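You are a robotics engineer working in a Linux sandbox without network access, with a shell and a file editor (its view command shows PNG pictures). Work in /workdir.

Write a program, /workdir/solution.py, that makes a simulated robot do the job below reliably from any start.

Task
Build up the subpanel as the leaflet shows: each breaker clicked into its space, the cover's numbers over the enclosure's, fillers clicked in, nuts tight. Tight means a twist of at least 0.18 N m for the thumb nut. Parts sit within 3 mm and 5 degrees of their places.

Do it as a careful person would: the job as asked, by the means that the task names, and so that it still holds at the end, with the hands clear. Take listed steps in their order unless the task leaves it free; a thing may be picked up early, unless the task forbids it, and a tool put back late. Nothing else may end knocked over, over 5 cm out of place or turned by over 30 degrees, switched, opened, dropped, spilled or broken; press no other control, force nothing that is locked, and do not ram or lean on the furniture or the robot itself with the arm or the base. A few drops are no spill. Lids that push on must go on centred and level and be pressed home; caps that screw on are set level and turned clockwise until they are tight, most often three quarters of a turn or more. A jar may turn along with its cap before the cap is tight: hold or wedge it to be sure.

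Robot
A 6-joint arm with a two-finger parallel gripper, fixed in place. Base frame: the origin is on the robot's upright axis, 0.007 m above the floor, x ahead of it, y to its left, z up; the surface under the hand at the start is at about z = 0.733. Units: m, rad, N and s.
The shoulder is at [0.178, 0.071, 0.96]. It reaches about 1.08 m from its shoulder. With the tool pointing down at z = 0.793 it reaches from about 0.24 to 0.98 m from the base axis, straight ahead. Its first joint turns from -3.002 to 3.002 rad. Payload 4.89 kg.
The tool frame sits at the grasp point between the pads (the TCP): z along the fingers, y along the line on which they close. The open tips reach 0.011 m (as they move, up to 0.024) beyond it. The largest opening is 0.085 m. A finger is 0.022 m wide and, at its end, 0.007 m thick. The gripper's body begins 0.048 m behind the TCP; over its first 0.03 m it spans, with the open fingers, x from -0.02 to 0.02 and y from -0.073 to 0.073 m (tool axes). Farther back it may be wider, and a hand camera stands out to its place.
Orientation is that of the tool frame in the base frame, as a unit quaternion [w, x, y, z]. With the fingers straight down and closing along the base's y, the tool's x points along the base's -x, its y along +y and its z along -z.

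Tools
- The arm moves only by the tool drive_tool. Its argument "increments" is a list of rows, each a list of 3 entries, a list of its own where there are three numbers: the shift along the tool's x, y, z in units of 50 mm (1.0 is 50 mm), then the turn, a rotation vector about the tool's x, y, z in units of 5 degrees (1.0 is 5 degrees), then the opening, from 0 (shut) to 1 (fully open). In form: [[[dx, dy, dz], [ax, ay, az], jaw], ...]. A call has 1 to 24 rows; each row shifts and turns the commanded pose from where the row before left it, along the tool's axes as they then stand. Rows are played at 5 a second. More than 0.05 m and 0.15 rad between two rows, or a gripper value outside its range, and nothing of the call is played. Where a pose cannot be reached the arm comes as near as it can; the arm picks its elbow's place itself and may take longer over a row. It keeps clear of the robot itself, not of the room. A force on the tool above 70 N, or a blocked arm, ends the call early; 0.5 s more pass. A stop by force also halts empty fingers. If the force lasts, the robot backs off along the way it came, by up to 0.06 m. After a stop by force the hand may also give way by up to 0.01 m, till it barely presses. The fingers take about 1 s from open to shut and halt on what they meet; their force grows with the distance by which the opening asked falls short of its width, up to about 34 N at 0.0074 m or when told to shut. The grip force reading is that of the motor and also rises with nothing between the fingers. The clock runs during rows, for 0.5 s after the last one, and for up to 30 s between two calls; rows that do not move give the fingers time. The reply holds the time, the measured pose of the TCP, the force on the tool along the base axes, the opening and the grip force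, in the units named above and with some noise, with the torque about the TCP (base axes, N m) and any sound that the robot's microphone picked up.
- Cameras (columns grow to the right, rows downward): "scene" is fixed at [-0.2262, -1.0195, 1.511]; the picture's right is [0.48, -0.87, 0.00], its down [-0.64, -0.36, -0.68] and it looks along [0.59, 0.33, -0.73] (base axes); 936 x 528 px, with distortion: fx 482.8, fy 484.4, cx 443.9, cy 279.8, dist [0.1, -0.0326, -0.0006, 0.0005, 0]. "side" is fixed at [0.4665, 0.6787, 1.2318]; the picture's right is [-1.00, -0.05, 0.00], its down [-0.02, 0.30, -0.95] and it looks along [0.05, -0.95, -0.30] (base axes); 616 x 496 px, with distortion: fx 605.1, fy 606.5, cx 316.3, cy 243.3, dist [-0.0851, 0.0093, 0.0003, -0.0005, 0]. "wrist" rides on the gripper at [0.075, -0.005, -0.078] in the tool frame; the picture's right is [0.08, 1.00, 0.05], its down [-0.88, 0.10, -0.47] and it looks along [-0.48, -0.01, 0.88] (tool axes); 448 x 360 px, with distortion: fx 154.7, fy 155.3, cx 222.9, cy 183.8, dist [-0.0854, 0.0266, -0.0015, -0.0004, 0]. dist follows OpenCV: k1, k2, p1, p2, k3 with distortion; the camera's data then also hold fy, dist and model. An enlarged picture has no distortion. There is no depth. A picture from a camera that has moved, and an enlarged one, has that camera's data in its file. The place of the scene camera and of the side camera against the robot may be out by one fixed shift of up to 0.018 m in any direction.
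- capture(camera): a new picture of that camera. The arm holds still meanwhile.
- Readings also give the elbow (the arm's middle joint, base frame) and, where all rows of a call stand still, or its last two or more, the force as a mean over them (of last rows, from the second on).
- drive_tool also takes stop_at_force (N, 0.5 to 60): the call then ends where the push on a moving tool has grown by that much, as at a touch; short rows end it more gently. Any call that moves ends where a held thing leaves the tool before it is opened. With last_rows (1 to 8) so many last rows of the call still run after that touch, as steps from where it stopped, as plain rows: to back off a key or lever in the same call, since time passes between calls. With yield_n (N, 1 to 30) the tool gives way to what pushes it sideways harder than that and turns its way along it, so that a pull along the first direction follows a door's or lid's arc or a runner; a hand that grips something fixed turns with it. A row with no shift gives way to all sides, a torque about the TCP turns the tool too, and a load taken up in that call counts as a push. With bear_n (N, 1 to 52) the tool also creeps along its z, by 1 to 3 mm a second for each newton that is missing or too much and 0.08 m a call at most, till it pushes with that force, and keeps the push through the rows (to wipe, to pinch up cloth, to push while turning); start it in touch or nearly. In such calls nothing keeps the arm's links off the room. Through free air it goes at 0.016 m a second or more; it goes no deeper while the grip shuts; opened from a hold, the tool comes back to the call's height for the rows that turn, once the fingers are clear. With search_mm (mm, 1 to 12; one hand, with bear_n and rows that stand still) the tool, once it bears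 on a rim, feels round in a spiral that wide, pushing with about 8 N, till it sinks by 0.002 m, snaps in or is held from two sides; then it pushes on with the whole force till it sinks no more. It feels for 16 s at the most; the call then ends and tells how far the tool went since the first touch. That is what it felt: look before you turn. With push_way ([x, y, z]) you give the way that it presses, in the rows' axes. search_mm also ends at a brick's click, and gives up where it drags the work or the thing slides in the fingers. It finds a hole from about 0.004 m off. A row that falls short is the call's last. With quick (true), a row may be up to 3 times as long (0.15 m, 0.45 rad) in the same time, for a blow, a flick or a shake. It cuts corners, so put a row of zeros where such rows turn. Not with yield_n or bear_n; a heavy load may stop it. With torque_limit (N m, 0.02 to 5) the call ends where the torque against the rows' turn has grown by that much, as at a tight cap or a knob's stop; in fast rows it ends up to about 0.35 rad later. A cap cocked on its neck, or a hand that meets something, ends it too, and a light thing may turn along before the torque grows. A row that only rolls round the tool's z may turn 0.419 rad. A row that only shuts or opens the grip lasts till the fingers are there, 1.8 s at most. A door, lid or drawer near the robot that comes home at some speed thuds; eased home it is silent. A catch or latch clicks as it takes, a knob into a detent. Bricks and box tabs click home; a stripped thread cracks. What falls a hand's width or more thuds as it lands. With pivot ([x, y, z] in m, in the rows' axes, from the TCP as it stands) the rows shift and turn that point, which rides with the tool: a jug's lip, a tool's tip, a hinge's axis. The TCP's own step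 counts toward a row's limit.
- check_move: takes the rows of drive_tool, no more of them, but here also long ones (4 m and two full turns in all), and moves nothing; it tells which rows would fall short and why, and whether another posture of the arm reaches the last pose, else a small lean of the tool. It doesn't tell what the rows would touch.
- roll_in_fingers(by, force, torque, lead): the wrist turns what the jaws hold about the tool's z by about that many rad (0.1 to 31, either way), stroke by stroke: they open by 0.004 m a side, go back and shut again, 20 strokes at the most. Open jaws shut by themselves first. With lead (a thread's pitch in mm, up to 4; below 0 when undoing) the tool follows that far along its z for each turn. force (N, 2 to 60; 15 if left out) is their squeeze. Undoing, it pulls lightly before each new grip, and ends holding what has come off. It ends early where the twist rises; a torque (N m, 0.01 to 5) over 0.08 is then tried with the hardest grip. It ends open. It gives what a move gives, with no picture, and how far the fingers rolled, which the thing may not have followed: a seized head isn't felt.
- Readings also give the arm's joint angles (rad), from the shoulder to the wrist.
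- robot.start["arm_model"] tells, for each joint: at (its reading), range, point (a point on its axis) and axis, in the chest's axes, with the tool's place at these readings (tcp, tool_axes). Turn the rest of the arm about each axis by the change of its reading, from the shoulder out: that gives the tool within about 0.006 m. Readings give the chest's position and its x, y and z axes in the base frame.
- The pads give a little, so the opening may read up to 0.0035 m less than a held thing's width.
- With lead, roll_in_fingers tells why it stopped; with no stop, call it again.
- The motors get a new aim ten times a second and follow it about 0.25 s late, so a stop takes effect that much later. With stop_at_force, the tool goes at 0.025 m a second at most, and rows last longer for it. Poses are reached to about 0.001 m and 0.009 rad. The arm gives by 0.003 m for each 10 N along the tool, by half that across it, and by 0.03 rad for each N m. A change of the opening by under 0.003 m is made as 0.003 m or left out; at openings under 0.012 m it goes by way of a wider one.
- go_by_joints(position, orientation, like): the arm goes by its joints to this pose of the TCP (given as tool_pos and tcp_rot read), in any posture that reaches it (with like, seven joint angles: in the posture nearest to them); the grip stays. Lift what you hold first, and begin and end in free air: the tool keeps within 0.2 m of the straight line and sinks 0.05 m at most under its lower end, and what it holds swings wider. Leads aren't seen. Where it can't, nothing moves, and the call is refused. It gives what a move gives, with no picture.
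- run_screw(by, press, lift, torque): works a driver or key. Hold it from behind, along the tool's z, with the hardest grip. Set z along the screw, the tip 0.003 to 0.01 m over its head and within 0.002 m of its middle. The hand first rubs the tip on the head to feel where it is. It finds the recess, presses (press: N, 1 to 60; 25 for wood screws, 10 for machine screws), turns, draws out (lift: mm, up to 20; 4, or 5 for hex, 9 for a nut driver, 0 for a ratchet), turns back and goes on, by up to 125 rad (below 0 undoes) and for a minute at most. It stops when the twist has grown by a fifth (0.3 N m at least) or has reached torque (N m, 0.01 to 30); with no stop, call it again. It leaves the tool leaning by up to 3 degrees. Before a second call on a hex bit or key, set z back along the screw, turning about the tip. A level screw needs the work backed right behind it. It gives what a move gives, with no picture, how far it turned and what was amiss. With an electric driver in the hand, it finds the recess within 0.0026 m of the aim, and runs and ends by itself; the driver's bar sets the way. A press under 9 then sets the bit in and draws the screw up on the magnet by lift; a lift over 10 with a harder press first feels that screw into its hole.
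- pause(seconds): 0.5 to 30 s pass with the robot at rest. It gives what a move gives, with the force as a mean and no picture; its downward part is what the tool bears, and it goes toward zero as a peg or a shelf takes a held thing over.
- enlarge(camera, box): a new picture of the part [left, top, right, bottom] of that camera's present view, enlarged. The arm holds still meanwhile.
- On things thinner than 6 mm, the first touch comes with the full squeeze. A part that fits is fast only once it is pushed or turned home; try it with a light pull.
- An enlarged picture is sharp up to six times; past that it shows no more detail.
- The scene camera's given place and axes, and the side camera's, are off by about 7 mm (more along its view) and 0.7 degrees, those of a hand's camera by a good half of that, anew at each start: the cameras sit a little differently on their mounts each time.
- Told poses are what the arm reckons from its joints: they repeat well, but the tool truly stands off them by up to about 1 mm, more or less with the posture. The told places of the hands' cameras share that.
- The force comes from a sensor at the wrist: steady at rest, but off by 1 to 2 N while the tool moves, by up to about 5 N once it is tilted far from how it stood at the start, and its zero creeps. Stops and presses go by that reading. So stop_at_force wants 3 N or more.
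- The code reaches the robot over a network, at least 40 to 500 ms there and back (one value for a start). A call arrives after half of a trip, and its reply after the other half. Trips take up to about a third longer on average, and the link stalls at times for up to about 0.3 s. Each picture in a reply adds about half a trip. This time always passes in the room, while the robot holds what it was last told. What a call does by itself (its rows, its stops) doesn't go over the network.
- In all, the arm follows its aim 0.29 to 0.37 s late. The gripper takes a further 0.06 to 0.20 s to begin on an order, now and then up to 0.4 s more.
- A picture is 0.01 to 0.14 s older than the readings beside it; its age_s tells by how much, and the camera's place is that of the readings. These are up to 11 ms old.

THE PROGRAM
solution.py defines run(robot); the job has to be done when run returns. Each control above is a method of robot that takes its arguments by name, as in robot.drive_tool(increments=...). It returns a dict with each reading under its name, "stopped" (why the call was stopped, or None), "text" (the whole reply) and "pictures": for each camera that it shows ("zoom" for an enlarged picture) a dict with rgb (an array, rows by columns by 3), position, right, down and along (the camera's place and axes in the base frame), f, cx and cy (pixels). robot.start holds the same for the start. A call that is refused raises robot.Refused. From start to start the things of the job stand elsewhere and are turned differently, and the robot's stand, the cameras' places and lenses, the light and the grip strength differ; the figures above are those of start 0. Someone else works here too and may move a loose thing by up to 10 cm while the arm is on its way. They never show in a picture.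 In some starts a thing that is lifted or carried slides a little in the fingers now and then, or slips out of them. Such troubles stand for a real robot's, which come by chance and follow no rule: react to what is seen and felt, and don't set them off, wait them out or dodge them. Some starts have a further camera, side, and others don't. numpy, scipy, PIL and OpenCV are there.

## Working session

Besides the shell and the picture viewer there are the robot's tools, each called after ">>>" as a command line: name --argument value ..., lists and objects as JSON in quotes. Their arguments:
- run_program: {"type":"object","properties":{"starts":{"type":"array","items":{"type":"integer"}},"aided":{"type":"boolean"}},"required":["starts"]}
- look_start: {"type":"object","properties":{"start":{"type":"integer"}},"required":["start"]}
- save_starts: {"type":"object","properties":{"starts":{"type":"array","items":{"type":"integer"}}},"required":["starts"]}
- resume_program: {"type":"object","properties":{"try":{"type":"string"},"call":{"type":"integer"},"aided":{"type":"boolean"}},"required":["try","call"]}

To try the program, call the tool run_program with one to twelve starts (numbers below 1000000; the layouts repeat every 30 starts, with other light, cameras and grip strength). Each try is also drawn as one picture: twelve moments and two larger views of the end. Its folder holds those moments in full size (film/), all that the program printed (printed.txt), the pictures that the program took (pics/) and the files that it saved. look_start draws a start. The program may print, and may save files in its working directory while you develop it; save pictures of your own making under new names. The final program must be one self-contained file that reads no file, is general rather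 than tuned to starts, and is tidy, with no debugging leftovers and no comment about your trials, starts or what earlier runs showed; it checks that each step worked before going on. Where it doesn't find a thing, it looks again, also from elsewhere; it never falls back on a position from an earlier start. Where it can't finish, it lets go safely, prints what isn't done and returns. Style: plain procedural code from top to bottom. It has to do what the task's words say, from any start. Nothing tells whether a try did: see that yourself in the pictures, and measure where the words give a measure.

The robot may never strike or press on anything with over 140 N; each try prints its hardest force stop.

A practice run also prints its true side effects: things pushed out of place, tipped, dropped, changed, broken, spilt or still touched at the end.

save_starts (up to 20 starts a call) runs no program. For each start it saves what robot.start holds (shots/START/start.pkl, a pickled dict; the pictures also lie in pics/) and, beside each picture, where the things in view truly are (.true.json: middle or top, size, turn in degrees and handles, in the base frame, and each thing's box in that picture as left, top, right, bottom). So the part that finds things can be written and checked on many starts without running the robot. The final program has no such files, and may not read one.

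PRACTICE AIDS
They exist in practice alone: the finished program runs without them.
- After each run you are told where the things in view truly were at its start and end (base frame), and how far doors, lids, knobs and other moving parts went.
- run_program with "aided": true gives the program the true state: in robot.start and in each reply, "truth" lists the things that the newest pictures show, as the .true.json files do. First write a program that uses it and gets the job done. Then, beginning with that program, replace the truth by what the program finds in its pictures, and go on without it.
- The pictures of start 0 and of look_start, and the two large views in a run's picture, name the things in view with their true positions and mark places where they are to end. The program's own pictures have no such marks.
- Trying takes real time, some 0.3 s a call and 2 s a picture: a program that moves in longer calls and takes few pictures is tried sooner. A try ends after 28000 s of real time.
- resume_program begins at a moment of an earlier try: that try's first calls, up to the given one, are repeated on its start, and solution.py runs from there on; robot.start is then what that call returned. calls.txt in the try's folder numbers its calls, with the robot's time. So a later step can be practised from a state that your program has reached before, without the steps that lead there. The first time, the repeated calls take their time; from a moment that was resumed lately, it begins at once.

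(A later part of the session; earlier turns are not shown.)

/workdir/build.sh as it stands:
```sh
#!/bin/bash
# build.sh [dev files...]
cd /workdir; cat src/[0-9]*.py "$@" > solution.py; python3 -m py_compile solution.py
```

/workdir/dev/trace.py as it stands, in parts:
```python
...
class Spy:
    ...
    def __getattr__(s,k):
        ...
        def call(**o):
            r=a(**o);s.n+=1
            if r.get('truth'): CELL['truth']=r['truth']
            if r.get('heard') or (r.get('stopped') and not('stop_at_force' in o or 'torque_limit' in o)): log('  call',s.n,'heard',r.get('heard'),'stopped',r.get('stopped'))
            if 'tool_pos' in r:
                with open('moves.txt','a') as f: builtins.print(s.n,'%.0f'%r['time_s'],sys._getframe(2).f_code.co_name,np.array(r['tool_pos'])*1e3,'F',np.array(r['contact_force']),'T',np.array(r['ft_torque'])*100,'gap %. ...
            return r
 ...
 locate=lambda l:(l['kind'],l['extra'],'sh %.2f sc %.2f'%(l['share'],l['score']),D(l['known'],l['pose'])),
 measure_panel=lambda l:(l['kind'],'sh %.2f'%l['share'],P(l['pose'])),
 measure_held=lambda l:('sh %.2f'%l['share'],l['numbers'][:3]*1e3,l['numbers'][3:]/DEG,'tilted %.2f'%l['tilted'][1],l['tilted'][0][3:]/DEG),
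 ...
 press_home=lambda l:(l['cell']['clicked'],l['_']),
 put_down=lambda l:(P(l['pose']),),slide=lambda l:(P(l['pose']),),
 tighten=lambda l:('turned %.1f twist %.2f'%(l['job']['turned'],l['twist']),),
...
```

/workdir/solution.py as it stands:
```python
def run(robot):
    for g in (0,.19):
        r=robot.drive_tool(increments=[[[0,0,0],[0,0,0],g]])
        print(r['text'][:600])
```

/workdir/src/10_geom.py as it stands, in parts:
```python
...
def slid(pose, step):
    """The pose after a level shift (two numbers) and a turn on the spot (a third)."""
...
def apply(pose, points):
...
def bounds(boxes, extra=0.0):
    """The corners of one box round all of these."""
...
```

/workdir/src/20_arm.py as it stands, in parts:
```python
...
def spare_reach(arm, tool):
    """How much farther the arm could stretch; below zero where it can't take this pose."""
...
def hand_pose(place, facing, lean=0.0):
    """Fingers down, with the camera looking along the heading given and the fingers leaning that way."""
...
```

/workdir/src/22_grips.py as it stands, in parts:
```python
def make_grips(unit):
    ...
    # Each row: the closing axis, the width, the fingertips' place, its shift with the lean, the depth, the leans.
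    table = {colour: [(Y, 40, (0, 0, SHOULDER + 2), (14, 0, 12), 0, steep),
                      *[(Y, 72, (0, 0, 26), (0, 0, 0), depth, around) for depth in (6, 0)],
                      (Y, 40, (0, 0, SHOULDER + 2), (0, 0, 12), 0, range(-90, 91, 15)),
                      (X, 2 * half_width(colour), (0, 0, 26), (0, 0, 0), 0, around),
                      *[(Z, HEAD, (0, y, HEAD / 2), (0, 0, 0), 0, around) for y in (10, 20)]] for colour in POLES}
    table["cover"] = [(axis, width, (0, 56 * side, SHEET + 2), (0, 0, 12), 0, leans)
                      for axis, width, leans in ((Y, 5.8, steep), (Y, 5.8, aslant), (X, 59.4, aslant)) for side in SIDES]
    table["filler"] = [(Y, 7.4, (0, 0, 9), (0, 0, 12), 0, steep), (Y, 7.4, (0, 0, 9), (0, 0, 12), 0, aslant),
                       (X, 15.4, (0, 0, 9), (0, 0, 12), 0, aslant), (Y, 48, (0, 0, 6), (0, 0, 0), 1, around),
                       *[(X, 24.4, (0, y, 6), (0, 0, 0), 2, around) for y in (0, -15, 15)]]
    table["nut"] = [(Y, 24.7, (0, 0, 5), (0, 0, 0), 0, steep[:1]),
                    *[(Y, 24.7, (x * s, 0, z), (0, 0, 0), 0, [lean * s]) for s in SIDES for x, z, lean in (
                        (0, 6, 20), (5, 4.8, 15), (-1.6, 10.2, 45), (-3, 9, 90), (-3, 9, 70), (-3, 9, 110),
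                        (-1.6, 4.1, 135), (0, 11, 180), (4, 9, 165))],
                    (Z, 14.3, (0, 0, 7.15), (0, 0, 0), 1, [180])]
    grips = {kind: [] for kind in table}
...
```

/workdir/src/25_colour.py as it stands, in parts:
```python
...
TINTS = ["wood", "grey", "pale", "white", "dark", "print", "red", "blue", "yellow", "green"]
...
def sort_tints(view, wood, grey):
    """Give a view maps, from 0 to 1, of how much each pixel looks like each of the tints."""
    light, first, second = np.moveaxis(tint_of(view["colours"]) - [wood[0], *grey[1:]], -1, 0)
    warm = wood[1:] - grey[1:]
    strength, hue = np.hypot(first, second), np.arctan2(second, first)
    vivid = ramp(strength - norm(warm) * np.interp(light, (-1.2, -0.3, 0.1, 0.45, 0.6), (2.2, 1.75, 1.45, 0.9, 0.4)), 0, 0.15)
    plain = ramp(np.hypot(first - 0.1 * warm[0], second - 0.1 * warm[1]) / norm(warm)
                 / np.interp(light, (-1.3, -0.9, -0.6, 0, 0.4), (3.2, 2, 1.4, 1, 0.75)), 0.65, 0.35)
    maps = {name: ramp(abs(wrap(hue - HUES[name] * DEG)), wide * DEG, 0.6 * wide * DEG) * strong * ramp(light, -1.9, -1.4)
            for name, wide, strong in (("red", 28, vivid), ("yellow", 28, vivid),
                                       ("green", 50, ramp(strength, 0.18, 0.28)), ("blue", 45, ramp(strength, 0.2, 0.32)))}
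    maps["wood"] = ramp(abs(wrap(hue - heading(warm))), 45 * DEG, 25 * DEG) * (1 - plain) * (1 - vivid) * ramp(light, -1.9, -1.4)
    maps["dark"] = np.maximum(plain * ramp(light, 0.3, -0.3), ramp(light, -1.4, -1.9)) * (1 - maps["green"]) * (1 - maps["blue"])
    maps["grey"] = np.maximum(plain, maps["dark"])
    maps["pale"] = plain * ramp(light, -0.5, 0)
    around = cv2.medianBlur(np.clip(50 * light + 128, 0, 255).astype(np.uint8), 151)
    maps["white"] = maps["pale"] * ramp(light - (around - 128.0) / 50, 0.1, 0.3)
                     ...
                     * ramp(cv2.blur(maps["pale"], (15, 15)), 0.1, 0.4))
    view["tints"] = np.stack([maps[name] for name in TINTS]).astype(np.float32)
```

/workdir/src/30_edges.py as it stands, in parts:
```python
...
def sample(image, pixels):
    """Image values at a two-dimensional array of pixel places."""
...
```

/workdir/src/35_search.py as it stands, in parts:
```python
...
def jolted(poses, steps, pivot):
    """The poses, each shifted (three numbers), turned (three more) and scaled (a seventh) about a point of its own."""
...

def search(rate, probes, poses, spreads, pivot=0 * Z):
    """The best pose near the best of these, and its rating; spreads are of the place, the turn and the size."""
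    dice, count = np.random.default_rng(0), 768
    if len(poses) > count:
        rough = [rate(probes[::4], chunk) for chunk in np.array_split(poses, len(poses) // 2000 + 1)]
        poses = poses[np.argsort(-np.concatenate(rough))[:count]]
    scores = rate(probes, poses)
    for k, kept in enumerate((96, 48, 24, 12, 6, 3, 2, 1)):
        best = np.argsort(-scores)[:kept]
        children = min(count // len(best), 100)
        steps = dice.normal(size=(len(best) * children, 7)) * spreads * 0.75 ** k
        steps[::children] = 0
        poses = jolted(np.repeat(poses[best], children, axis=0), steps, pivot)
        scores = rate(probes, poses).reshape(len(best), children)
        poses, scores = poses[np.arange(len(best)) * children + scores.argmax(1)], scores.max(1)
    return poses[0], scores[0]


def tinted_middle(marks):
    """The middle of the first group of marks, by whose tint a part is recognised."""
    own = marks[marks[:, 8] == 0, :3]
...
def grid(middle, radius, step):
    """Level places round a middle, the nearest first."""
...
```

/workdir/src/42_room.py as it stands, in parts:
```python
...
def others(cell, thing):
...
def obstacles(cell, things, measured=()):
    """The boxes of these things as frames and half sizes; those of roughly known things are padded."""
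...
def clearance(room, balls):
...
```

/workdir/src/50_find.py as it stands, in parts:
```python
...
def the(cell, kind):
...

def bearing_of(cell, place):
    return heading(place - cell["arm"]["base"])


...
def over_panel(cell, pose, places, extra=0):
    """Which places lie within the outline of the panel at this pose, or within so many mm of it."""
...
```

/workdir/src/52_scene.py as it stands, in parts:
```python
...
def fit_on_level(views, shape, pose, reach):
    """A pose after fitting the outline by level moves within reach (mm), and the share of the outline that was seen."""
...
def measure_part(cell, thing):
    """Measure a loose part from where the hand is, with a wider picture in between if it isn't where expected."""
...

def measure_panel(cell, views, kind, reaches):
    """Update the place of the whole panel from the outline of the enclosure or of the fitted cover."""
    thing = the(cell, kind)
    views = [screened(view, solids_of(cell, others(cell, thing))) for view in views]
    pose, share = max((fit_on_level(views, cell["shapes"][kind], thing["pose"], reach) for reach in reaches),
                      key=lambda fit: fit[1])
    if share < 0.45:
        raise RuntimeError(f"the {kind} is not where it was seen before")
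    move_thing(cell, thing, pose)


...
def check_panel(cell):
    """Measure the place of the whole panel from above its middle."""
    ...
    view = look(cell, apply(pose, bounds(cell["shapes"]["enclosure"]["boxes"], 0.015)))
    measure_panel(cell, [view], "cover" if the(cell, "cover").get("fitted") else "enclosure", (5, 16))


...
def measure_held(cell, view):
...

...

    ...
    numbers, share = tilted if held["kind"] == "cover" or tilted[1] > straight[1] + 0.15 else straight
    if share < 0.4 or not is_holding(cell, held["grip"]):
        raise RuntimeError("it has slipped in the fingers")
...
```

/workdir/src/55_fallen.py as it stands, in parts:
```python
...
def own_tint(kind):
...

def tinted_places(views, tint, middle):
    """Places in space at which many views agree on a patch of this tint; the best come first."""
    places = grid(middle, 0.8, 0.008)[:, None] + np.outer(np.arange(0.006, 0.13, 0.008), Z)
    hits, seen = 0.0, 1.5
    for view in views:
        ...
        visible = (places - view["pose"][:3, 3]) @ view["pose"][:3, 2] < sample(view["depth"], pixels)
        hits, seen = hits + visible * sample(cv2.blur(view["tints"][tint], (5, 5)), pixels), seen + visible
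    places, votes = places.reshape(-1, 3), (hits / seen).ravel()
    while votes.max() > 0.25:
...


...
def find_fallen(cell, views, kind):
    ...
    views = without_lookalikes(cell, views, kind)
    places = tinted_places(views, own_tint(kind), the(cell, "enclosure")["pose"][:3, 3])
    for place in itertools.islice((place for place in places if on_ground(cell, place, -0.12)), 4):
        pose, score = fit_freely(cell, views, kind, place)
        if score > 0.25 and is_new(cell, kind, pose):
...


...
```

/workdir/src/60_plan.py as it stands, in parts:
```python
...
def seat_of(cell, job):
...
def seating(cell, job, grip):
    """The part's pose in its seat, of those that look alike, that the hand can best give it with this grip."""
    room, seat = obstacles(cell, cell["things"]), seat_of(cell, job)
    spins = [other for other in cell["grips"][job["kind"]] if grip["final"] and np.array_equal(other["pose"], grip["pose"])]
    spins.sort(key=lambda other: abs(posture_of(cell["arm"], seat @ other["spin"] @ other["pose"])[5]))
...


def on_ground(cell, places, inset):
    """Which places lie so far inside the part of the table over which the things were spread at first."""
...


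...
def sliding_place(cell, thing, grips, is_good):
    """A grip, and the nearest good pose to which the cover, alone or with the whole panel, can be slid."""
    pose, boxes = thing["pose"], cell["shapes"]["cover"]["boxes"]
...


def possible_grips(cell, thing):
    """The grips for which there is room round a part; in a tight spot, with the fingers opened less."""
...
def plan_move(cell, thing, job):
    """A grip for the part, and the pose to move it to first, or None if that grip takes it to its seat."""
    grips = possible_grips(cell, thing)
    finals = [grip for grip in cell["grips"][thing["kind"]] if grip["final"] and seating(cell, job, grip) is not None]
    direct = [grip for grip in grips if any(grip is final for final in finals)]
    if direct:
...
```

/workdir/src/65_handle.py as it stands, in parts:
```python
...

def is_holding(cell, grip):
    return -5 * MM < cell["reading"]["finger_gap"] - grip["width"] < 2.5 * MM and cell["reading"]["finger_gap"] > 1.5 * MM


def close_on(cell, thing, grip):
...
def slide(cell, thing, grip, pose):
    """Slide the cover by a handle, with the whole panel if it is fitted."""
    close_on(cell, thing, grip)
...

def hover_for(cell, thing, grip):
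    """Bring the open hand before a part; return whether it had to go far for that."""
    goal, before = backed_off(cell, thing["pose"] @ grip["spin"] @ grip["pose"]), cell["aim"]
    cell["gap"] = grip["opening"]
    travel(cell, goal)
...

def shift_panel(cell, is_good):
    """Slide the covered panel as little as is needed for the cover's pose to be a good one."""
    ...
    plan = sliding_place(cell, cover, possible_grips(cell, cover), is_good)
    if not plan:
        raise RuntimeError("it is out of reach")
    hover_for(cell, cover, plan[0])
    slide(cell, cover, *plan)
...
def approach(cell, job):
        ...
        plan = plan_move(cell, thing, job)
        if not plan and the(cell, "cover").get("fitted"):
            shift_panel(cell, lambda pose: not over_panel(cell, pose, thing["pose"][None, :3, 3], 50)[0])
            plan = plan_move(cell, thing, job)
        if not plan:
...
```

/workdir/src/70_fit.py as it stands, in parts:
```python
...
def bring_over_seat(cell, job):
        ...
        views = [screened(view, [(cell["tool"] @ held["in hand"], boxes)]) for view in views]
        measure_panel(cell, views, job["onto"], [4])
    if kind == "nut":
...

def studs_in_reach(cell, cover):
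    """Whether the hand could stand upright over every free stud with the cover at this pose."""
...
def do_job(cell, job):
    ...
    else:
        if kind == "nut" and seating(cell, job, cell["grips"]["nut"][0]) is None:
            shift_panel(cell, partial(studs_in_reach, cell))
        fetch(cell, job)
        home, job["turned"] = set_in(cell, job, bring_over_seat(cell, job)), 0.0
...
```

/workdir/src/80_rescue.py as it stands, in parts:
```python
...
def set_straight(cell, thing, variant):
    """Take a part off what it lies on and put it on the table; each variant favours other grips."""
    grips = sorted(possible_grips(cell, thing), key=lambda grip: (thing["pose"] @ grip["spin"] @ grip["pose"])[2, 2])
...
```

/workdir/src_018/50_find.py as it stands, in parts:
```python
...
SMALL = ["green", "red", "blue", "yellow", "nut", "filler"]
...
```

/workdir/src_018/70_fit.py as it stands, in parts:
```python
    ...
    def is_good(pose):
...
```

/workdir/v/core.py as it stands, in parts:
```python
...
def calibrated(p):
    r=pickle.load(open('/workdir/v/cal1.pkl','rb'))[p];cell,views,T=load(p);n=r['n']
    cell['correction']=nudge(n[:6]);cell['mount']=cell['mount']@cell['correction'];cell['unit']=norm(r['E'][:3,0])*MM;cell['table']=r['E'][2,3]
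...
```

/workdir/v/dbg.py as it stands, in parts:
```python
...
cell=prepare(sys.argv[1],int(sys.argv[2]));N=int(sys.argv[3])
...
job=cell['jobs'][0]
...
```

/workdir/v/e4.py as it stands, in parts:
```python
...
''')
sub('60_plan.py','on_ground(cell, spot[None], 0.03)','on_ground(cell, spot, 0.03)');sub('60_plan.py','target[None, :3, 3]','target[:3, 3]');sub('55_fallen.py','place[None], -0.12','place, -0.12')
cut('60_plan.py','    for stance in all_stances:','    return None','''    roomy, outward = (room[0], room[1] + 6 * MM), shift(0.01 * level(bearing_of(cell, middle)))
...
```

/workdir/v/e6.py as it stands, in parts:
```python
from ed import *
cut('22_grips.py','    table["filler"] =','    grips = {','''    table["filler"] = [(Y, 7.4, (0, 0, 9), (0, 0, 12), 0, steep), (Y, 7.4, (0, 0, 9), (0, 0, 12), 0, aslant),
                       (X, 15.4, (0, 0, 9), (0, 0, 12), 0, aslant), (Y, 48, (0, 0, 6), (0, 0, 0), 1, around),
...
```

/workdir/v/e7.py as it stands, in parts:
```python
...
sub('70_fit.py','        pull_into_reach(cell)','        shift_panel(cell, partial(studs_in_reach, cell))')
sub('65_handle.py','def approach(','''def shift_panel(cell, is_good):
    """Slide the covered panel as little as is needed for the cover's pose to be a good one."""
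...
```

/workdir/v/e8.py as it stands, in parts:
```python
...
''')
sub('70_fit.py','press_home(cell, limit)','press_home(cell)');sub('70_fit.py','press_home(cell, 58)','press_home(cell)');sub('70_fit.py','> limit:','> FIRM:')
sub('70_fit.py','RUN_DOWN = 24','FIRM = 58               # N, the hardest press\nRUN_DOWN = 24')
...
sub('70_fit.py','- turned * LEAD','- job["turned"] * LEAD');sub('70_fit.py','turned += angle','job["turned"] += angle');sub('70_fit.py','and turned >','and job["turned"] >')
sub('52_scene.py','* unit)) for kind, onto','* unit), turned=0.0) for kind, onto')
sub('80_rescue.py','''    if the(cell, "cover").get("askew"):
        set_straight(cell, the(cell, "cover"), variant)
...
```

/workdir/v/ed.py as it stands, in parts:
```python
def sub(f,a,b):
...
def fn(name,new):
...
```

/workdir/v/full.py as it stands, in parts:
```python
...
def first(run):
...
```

```bash
cd /workdir && grep -n '"tone"\|tone=\|"tints"' src/*.py | cut -c1-200; cat > /tmp/e3.py <<'EOF'
import sys; sys.path.insert(0,'/workdir/v')
from ed import *
fn('search','''
def search(rate, probes, poses, spreads, pivot=0 * Z):
    """The best pose near the best of these, and its rating; spreads are of the place, the turn and the size."""
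    def ratings(probes, poses):
        return np.concatenate([rate(probes, chunk) for chunk in np.array_split(poses, len(poses) * len(probes) // 150000 + 1)])

    dice, count = np.random.default_rng(0), 768
    if len(poses) > count:
        poses = poses[np.argsort(-ratings(probes[::4], poses))[:count]]
    scores = ratings(probes, poses)
    for k, kept in enumerate((96, 48, 24, 12, 6, 3, 2, 1)):
        best = np.argsort(-scores)[:kept]
        children = min(count // len(best), 100)
        steps = dice.normal(size=(len(best) * children, 7)) * spreads * 0.75 ** k
        steps[::children] = 0
        poses = jolted(np.repeat(poses[best], children, axis=0), steps, pivot)
        scores = ratings(probes, poses).reshape(len(best), children)
        poses, scores = poses[np.arange(len(best)) * children + scores.argmax(1)], scores.max(1)
    return poses[0], scores[0]
''')
sub('25_colour.py','for name in TINTS]).astype(np.float32)','for name in TINTS]).astype(np.float16)')
sub('55_fallen.py','''        hits, seen = hits + visible * sample(cv2.blur(view["tints"][tint], (5, 5)), pixels), seen + visible
''','''        tinted = cv2.blur(view["tints"][tint].astype(np.float32), (5, 5))
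        hits, seen = hits + visible * sample(tinted, pixels), seen + visible
''')
EOF
python3 /tmp/e3.py; sed -n 100,163p src/30_edges.py
```

```text
src/25_colour.py:38:    view["tints"] = np.stack([maps[name] for name in TINTS]).astype(np.float32)
src/30_edges.py:59:    found = ((pixels > border) & (pixels < np.array(view["tone"].shape[1::-1]) - 1 - border)).all(1)
src/30_edges.py:123:                  for image in (view["tone"], view["tints"][0]))
src/35_search.py:62:        hits = hits + (abs(view["tints"][tints, rows, columns] - lacking) * weights) @ member
src/45_cam.py:29:    view = dict(told=told, pose=told @ cell["correction"], tool=cell["tool"], colours=colours, tone=colours ** 0.7,
src/50_find.py:149:        patches = (view["tints"][tint] > 0.5) & (depth < view["depth"])
src/55_fallen.py:25:        hits, seen = hits + visible * sample(cv2.blur(view["tints"][tint], (5, 5)), pixels), seen + visible
src/55_fallen.py:37:        pixel, tinted, dark = distance / view["f"], view["tints"][tint], view["tints"][TINTS.index("dark")]
    found = np.vstack(pieces + [drum_outline(drum, eye, spacing) for drum in shape["drums"]])
    lifted = found[:, :3] + 0.3 * MM * (found[:, 6:9] + found[:, 9:12])
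    found = found[~behind(lifted, eye, boxes) & ~behind_drums(lifted, eye, shape["drums"])]
    return found[:, :3], found[:, 3:6], found[:, 6:9], found[:, 12] > 0


def match_edges(view, shape, pose, reach):
    """For points along the expected outline, the likeliest edge within reach (m) across it."""
    eye = apply(inv(pose), view["pose"][:3, 3])
    pixel = max(norm(eye), 0.08) / view["f"]
    found = outline(shape, eye, max(4 * pixel, 1 * MM))
    seen = in_sight(view, apply(pose, found[0]))
    points, ways, outs, folds = (values[seen] for values in found)
    if not len(points):
        return dict(points=points, normals=np.zeros((0, 2)), places=np.zeros(0), weights=np.zeros(0), slack=np.zeros(0))
    pixels, ahead, beside = (project(view, apply(pose, points + 0.1 * MM * way)) for way in (0, ways, outs))
    along = (ahead - pixels) / (norm(ahead - pixels, axis=1, keepdims=True) + 1e-12)
    normals = along[:, ::-1] * [1, -1]
    normals[((beside - pixels) * normals).sum(1) < 0] *= -1
    span = np.ceil(2 * max(reach / pixel, 2.0))
    steps = np.arange(-span - 3, span + 4) / 2
    lines = pixels[:, None] + steps[:, None] * normals[:, None]
    tone, wood = (sum(sample(image, lines + side * along[:, None]) for side in (-2, -1, 0, 1, 2)) / 5
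                  for image in (view["tone"], view["tints"][0]))
    change = tone[:, 4:] - tone[:, :-4]
    slope = norm(change, axis=2)
    inner, steps = slope[:, 1:-1], steps[3:-3]
    darker, woodier = change.sum(2) < 0, np.maximum(wood[:, 4:] - wood[:, :-4], 0)
    fitting = np.where(folds[:, None], darker, 0.25 + (darker if shape.get("white") else woodier))[:, 1:-1]
    merit = (inner >= slope[:, :-2]) * (inner > slope[:, 2:]) * fitting * np.sqrt(np.maximum(inner - 0.015, 0))
    best = (merit * (1 - 0.5 * (steps / steps[-1]) ** 2)).argmax(1)
    rows = np.arange(len(best))
    before, top, after = (slope[rows, best + k] for k in range(3))
    fine = np.clip(0.25 * (before - after) / np.minimum(before - 2 * top + after, -1e-6), -0.5, 0.5)
    return dict(points=points, normals=normals, places=(pixels * normals).sum(1) + steps[best] + fine,
                weights=ramp(top, 0.02, 0.1) * (merit[rows, best] > 0), slack=np.full(len(best), max(0.4 * reach / pixel, 0.5)))


def fit_edges(arrange, spreads, reaches):
    """Adjust some numbers until outlines lie on the pictures' edges.

    arrange(numbers) gives a list of (view, shape, pose); spreads say how far from zero each number is
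    likely to be. Returns the numbers and the share of the visible outline that lies on an edge.
    """
    spreads = np.array(spreads, float)
    numbers = np.zeros(len(spreads))

    def misses(trial):
        return np.concatenate([(project(view, apply(pose, m["points"])) * m["normals"]).sum(1) - m["places"]
                               for (view, _, pose), m in zip(arrange(trial * spreads), matches)])

    for reach in reaches:
        matches = [match_edges(*item, reach * MM) for item in arrange(numbers * spreads)]
        weights, slack = (np.concatenate([m[key] for m in matches]) for key in ("weights", "slack"))
        if weights.sum() < 6:
            return numbers * spreads, 0.0
        miss = misses(numbers)
        slopes = np.array([misses(numbers + 1e-3 * unit) - miss for unit in np.eye(len(numbers))]).T / 1e-3
        step = np.zeros(len(numbers))
        for _ in range(8):
            trust = weights * (slack / (slack ** 2 + (miss + slopes @ step) ** 2)) ** 2
            step = -np.linalg.solve(slopes.T * trust @ slopes + np.eye(len(numbers)), slopes.T @ (trust * miss) + numbers)
        numbers = numbers + step
    return numbers * spreads, float(np.mean((abs(misses(numbers)) < np.maximum(slack, 1.5)) & (weights > 0.15)))
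```

```bash
cd /workdir && export OMP_NUM_THREADS=1 && cat > /tmp/e4.py <<'EOF'
import sys; sys.path.insert(0,'/workdir/v')
from ed import *
sub('30_edges.py','view["tints"][0]))','view["tints"][0].astype(np.float32)))')
sub('55_fallen.py','''def tinted_places(views, tint, middle):
    """Places in space at which many views agree on a patch of this tint; the best come first."""
    places = grid(middle, 0.8, 0.008)[:, None] + np.outer(np.arange(0.006, 0.13, 0.008), Z)
''','''def tinted_places(cell, views, tint):
    """Places over the table at which many views agree on a patch of this tint; the best come first."""
    places = grid(the(cell, "enclosure")["pose"][:3, 3], 0.8, 0.008)
    places = places[on_ground(cell, places, -0.12), None] + np.outer(np.arange(0.006, 0.13, 0.008), Z)
''')
sub('55_fallen.py','''    places = tinted_places(views, own_tint(kind), the(cell, "enclosure")["pose"][:3, 3])
    for place in itertools.islice((place for place in places if on_ground(cell, place, -0.12)), 4):
''','''    for place in itertools.islice(tinted_places(cell, views, own_tint(kind)), 4):
''')
EOF
python3 /tmp/e4.py; cd v; python3 t2.py; cat full.py dbg.py
```

```text
import 94 peak 93 t0
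rec 234 peak 234 t0
[('r', 0.85), ('b', 0.88), ('b', 0.87), ('y', 0.85), ('y', 0.82), ('n', 0.93), ('n', 0.91), ('n', 0.89), ('n', 0.89), ('f', 0.94), ('f', 0.92), ('b', 0.6)]
look 446 peak 445 t33
[('r', 0.85), ('b', 0.87), ('y', 0.87), ('y', 0.82), ('n', 0.93), ('n', 0.91), ('n', 0.89), ('n', 0.89), ('f', 0.94), ('f', 0.92), ('b', 0.5)]
look 449 peak 449 t65
"""whole planner on recorded layouts, shuffled: full.py first_seed n_seeds runs..."""
from core import *
import core,time,collections
def fdrive(cell,poses,**o):
    for p in poses:
        if spare_reach(cell['arm'],p)<-2e-3: cell['short']+=1
    cell['aim']=cell['tool']=poses[-1];h=cell['held']
    cell['reading']=dict(finger_gap=max(cell['gap'],cell.get('w',0) if cell['gap']==0 else 0),stopped=None);return cell['reading']
def fclose(cell,t,g): cell['w']=g['width'];cell['gap']=0;fdrive(cell,[t['pose']@g['spin']@g['pose']]);cell['n']+=1
def fset(cell,job,home): fdrive(cell,[home]);return home
def ftight(cell,job,home): cell['rolls'].append(np.ptp(free_rolls(cell,home)))
core.drive=fdrive;core.close_on=fclose;core.set_in=fset;core.tighten=ftight
for f in 'measure_part measure_held measure_panel measure_stud look screened'.split(): setattr(core,f,lambda *a:{})
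def first(run):
    L=rec(run)['log'];n=[i for i,l in enumerate(L) if l['tag']=='locate']
    return at(run,n[0])[0] if n else None
def shuffle(cell,g):
    loose=[t for t in cell['things'] if t['kind'] in SMALL];keep=[t for t in cell['things'] if t['kind'] not in SMALL]
    mids=[apply(t['pose'],bounds(cell['shapes'][t['kind']]['boxes']).mean(0)) for t in loose]
    idx=list(g.permutation(9))+list(9+g.permutation(len(loose)-9));E=the(cell,'enclosure')['pose']
    for t,i in zip(loose,idx):
        B=cell['shapes'][t['kind']]['boxes'];st=max(cell['stances'][t['kind']],key=lambda s:s[2,:3]@t['pose'][2,:3]);room=obstacles(cell,keep)
        for k in range(3000):
            q=mids[i]+g.normal(size=3)*(.003+k*.0002);q[2]=cell['table'];p=shift(q)@turn(g.random()*7*Z)@st
            if on_ground(cell,q,0) and clearance(room,lattice(B,p))>.008 and not over_panel(cell,E,q[None])[0] and not over_panel(cell,the(cell,'cover')['pose'],q[None])[0]: break
        t['pose']=p;keep.append(t)
    M=shift(E[:3,3]+np.r_[g.normal(size=2)*[.015,.04],0])@turn(g.normal()*.08*Z)@shift(-E[:3,3])
    for t in keep:
        if t['kind']!='camera': t['pose']=M@t['pose']
    cell['things']=keep
    feet = np.vstack([apply(pose, corners(boxes)) for pose, boxes in solids_of(cell, cell["things"])])
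    cell["ground"] = ConvexHull(feet[feet[:, 2] < cell["table"] + 5 * MM, :2]).equations
def prepare(run,seed):
    cell=first(run)
    if not cell: return
    cell['jobs']=list_jobs([(k,space_x(i)) for k,i in zip('green red red blue yellow yellow blue red blue filler filler'.split(),[.5,*range(2,12)])],cell['unit'])
    cell.update(n=0,short=0,rolls=[],held=None,gap=OPEN)
    if seed: shuffle(cell,np.random.default_rng(seed))
    cell['aim']=cell['tool']=hand_pose(np.array([.5,0,1.1]),0)
    return cell
if __name__=='__main__':
  for run in runs(sys.argv[3:]):
    o=[]
    for seed in range(int(sys.argv[1]),int(sys.argv[1])+int(sys.argv[2])):
        cell=prepare(run,seed);t0=time.time()
        if not cell: break
        try:
            while cell['jobs']: do_job(cell,cell['jobs'][0])
            o.append('%d%s/r%.0f/%.0fs'%(cell['n'],'S'*(cell['short']>0),min(cell['rolls']),time.time()-t0))
        except (RuntimeError,ValueError,TypeError) as e: o.append('[%d FAIL %s%d %s]'%(seed,cell['jobs'][0]['kind'] if cell['jobs'] else '',len(cell['jobs']),str(e)[:22]))
    print(run[9:],*o,flush=True)
from full import *
cell=prepare(sys.argv[1],int(sys.argv[2]));N=int(sys.argv[3])
while len(cell['jobs'])>N: do_job(cell,cell['jobs'][0])
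def P(p): return '%s h%.0f up%s r%.3f'%((p[:2,3]*1e3).round(),heading(p[:3,1])/DEG-90,p[2,:3],norm((p[:3,3]-cell['arm']['base'])[:2]))
job=cell['jobs'][0]
print('finals',sum(g['final'] and seating(cell,job,g) is not None for g in cell['grips'][job['kind']][:60]),'E',P(the(cell,'enclosure')['pose']),'L',P(the(cell,'leaflet')['pose']))
for t in cell['things']:
    if t['kind']==job['kind'] and not t.get('fitted'): print(P(t['pose']),len(possible_grips(cell,t)))
pd=core.put_down
def put(c,p): print(' put',P(p),'w%.0f'%(c['held']['grip']['width']*1e3),c['held']['grip']['pose'][:3,2]);pd(c,p)
core.put_down=put
im=np.full((700,1100,3),255,np.uint8);C=the(cell,'enclosure')['pose'][:3,3]
def px(p): return ((np.atleast_2d(p)[:,[1,0]]-C[[1,0]])*-900+[550,350]).astype(np.int32)
for t in cell['things']:
    for b in cell['shapes'][t['kind']]['boxes']: cv2.polylines(im,[cv2.convexHull(px(apply(t['pose'],corners([b]))))],1,(0,0,255) if t['kind']==job['kind'] and not t.get('fitted') else (0,0,0))
cv2.circle(im,tuple(px(cell['arm']['base'])[0]),int(.92*900),(0,200,0));cv2.imwrite('a.jpg',cv2.resize(im,None,fx=.7,fy=.7,interpolation=cv2.INTER_AREA))
try: do_job(cell,job)
except Exception as e:
    import traceback;print(e,[f.name for f in traceback.extract_tb(e.__traceback__)])
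```

```bash
cd /workdir/v && export OMP_NUM_THREADS=1 && (python3 full.py 0 1 '017_*' '018_*' > /tmp/a.txt 2>&1 & python3 full.py 0 1 '019_*' > /tmp/b.txt 2>&1; wait); cat /tmp/a.txt /tmp/b.txt | tr '\n' '|'; echo; for a in "019_start4 1 12" "018_start10 4 8" "018_start12 3 16" "018_start16 1 9"; do echo "== $a"; timeout 100 python3 dbg.py $a 2>&1 | tail -7 | cut -c1-170; done
```

```text
0 [0 FAIL red9 no way to grip it was ]|1 28/r6/10s|2 29/r6/9s|5 27/r6/9s|6 [0 FAIL filler5 it was not found]|7 28/r6/10s|10 29/r6/9s|11 28/r6/10s|12 28/r6/10s|13 30/r6/11s|14 29/r6/10s|15 28/r6/10s|16 27/r6/11s|17 30/r6/11s|18 27/r6/11s|19 30/r6/11s|8 28/r6/10s|9 26/r6/10s|20 28/r6/9s|21 28/r6/9s|22|23|24 26/r6/9s|25 27/r6/9s|26 28/r6/9s|28 28/r6/9s|29 27/r6/9s|3 26/r6/9s|4 30/r6/11s|
== 019_start4 1 12
finals 10 E [585. 103.] h-58 up[0. 0. 1.] r0.535 L [780. 269.] h-62 up[-0.    0.86  0.49] r0.769
[334. 155.] h-103 up[1. 0. 0.] r0.314 25
[245. 442.] h-24 up[1. 0. 0.] r0.479 52
 put [327. 162.] h-30 up[0. 0. 1.] r0.313 w42 [-0.71  0.   -0.71]
== 018_start10 4 8
finals 8 E [ 909. -141.] h67 up[0. 0. 1.] r0.860 L [1078. -102.] h-90 up[0.   0.88 0.51] r1.023
[1011.   78.] h-172 up[-1.  0.  0.] r0.954 0
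no way to grip it was found ['<module>', 'do_job', 'fetch', 'approach']
== 018_start12 3 16
finals 10 E [ 651. -256.] h-98 up[0. 0. 1.] r0.644 L [ 841. -398.] h-104 up[-0.    0.9   0.52] r0.876
[ 480. -169.] h-151 up[1. 0. 0.] r0.453 30
 put [ 542. -134.] h30 up[1. 0. 0.] r0.500 w78 [-1.  0. -0.]
 put [ 508. -139.] h-240 up[0. 0. 1.] r0.469 w78 [-0.71  0.   -0.71]
== 018_start16 1 9
finals 10 E [ 742. -248.] h-109 up[0. 0. 1.] r0.726 L [ 993. -210.] h-102 up[-0.    0.84  0.49] r0.956
[ 910. -223.] h-255 up[-1.  0.  0.] r0.879 0
no way to grip it was found ['<module>', 'do_job', 'fetch', 'approach']
```

```bash
cd /workdir && export OMP_NUM_THREADS=1 && cat > /tmp/e5.py <<'EOF'
import sys; sys.path.insert(0,'/workdir/v')
from ed import *
sub('22_grips.py','''    table["filler"] = [''','''    table["enclosure"] = [(Y, 2.1, (x, 79 * side, RIM - 14), (0, 0, 0), 0, aslant) for x in (0, -70, 70) for side in SIDES]
    table["filler"] = [''')
fn('is_holding','''
def is_holding(cell, grip):
    return max(grip["width"] - 5 * MM, grip["width"] / 4) < cell["reading"]["finger_gap"] < grip["width"] + 2.5 * MM
''')
sub('60_plan.py','''    """A grip, and the nearest good pose to which the cover, alone or with the whole panel, can be slid."""''','''    """A grip, and the nearest good pose to which the loose cover or the panel can be slid."""''')
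sub('65_handle.py','''"""Slide the cover by a handle, with the whole panel if it is fitted."""''','''"""Slide the loose cover or the panel over the table."""''')
sub('60_plan.py','''    grips = possible_grips(cell, thing)
    finals = [grip for grip in cell["grips"][thing["kind"]] if grip["final"] and seating(cell, job, grip) is not None]
''','''    grips, finals = possible_grips(cell, thing), final_grips(cell, job)
''')
sub('60_plan.py','''def on_ground(cell, places, inset):''','''def final_grips(cell, job):
    return [grip for grip in cell["grips"][job["kind"]] if grip["final"] and seating(cell, job, grip) is not None]


def on_ground(cell, places, inset):''')
sub('60_plan.py','''if grip["final"] and np.array_equal(other["pose"], grip["pose"])]''','''if np.array_equal(other["pose"], grip["pose"])]''')
fn('studs_in_reach','')
fn('shift_panel','''
def shift_panel(cell, is_good=lambda pose: True):
    """Slide the panel to the nearest good pose at which the hand can stand upright over every free seat."""
    def in_reach(pose):
        places = apply(pose @ inv(panel["pose"]), seats) + 0.03 * Z
        return all(spare_reach(cell["arm"], hand_pose(place, bearing_of(cell, place))) > 0.015 for place in places)

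    panel = the_panel(cell)
    seats = [(seat_of(cell, job) @ cell["grips"][job["kind"]][0]["pose"])[:3, 3] for job in cell["jobs"] if job["onto"] == panel["kind"]]
    plan = sliding_place(cell, panel, possible_grips(cell, panel), lambda pose: is_good(pose) and in_reach(pose))
    if not plan:
        raise RuntimeError("it is out of reach")
    hover_for(cell, panel, plan[0])
    slide(cell, panel, *plan)
    check_panel(cell)


def make_room(cell, thing, job):
    """Move aside the loose part, or else the panel, that keeps the hand from a part."""
    def distance(pose):
        return clearance(obstacles(cell, [{**the_panel(cell), "pose": pose}]), np.r_[place[:2], pose[2, 3], 0][None])

    place, cleared = apply(thing["pose"], bounds(cell["shapes"][thing["kind"]]["boxes"]).mean(0)), dict(cell)
    loose = [other for other in others(cell, thing) if other["kind"] in SMALL and not other.get("fitted")]
    for other in sorted(loose, key=lambda other: norm(other["pose"][:3, 3] - place))[:4]:
        cleared["things"] = others(cleared, other)
        if plan_move(cleared, thing, job):
            return set_straight(cell, other, 0)
    wanted = distance(the_panel(cell)["pose"]) + 0.04
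    shift_panel(cell, lambda pose: distance(pose) > wanted)
''')
sub('65_handle.py','''        if not plan and the(cell, "cover").get("fitted"):
            shift_panel(cell, lambda pose: not over_panel(cell, pose, thing["pose"][None, :3, 3], 50)[0])
''','''        if not plan:
            make_room(cell, thing, job)
''')
sub('70_fit.py','''        if kind == "nut" and seating(cell, job, cell["grips"]["nut"][0]) is None:
            shift_panel(cell, partial(studs_in_reach, cell))
''','''        if not final_grips(cell, job):
            shift_panel(cell)
''')
sub('80_rescue.py','''    """Take a part off what it lies on and put it on the table; each variant favours other grips."""''','''    """Take a part from where it lies to a free place on the table; each variant favours other grips."""''')
sub('80_rescue.py','''    hover_for(cell, thing, grip)
    pick_up''','''    hover_for(cell, thing, grip)
    if not thing.get("askew"):
        measure_part(cell, thing)
    pick_up''')
sub('50_find.py','''def bearing_of(cell, place):''','''def the_panel(cell):
    """The outermost part of the panel as far as it is built."""
    return the(cell, "cover" if the(cell, "cover").get("fitted") else "enclosure")


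def bearing_of(cell, place):''')
sub('52_scene.py','''def measure_panel(cell, views, kind, reaches):
    """Update the place of the whole panel from the outline of the enclosure or of the fitted cover."""
    thing = the(cell, kind)
''','''def measure_panel(cell, views, reaches):
    """Update the place of the whole panel from the outline of the enclosure or of the fitted cover."""
    thing = the_panel(cell)
''')
sub('52_scene.py','''fit_on_level(views, cell["shapes"][kind], thing["pose"], reach) for reach in reaches),''','''fit_on_level(views, cell["shapes"][thing["kind"]], thing["pose"], reach) for reach in reaches),''')
sub('52_scene.py','''f"the {kind} is not where it was seen before"''','''"the panel is not where it was seen before"''')
sub('52_scene.py','''[view], "cover" if the(cell, "cover").get("fitted") else "enclosure", (5, 16))''','''[view], (5, 16))''')
sub('70_fit.py','''measure_panel(cell, views, job["onto"], [4])''','''measure_panel(cell, views, [4])''')
EOF
python3 /tmp/e5.py; sed -i "s/measure_panel=lambda l:(l\['kind'\]/measure_panel=lambda l:(l['thing']['kind']/; s/(r\['stopped'\] or '')\[:40\]/(r['stopped'] or '')[:110]/; s/ put_down=lambda/ make_room=lambda l:(),put_down=lambda/" dev/trace.py; cd v; python3 names.py; for a in "018_start10 4 8" "018_start16 1 9"; do echo "== $a"; timeout 200 python3 dbg.py $a 2>&1 | tail -7 | cut -c1-170; done;  (python3 full.py 5 2 '018_*' > /tmp/a.txt 2>&1 & python3 full.py 0 1 '019_*' '018_start1[0-4]' > /tmp/b.txt 2>&1; wait); cat /tmp/a.txt /tmp/b.txt | tr '\n' '|'
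```

```text
unused ['run']
== 018_start10 4 8
finals 8 E [ 909. -141.] h67 up[0. 0. 1.] r0.860 L [1078. -102.] h-90 up[0.   0.88 0.51] r1.023
[1011.   78.] h-172 up[-1.  0.  0.] r0.954 0
 put [915. 147.] h90 up[0. 0. 1.] r0.868 w70 [ 0.71  0.   -0.71]
== 018_start16 1 9
finals 10 E [ 742. -248.] h-109 up[0. 0. 1.] r0.726 L [ 993. -210.] h-102 up[-0.    0.84  0.49] r0.956
[ 910. -223.] h-255 up[-1.  0.  0.] r0.879 0
 put [856. -22.] h-30 up[0. 0. 1.] r0.796 w73 [ 0.87  0.   -0.5 ]
10 29/r6/11s 31/r6/11s|11 29/r6/12s 26/r6/10s|12 27/r6/10s 30/r6/11s|13 27/r6/10s 27/r6/10s|14 27/r6/10s 26/r6/10s|15 29/r6/11s 27/r6/10s|16 27/r6/10s 31/r6/11s|17 30/r6/11s 30/r6/10s|18 24/r6/9s 26/r6/10s|19 29/r6/11s 29/r6/11s|8 30/r6/11s 28/r6/12s|9 27/r6/11s 29/r6/13s|20 28/r6/9s|21 28/r6/10s|22|23|24 26/r6/10s|25 27/r6/10s|26 28/r6/10s|28 28/r6/10s|29 27/r6/11s|3 26/r6/10s|4 30/r6/12s|10 29/r6/10s|11 28/r6/11s|12 28/r6/10s|13 30/r6/11s|14 29/r6/11s|
```

```bash
cd /workdir && ./build.sh dev/trace.py && df -h . | tail -1 && du -sh runs && cp -r src src_020
```

```text
/dev/vda        252G  5.2G   76G   7% /
3.3G	runs
```

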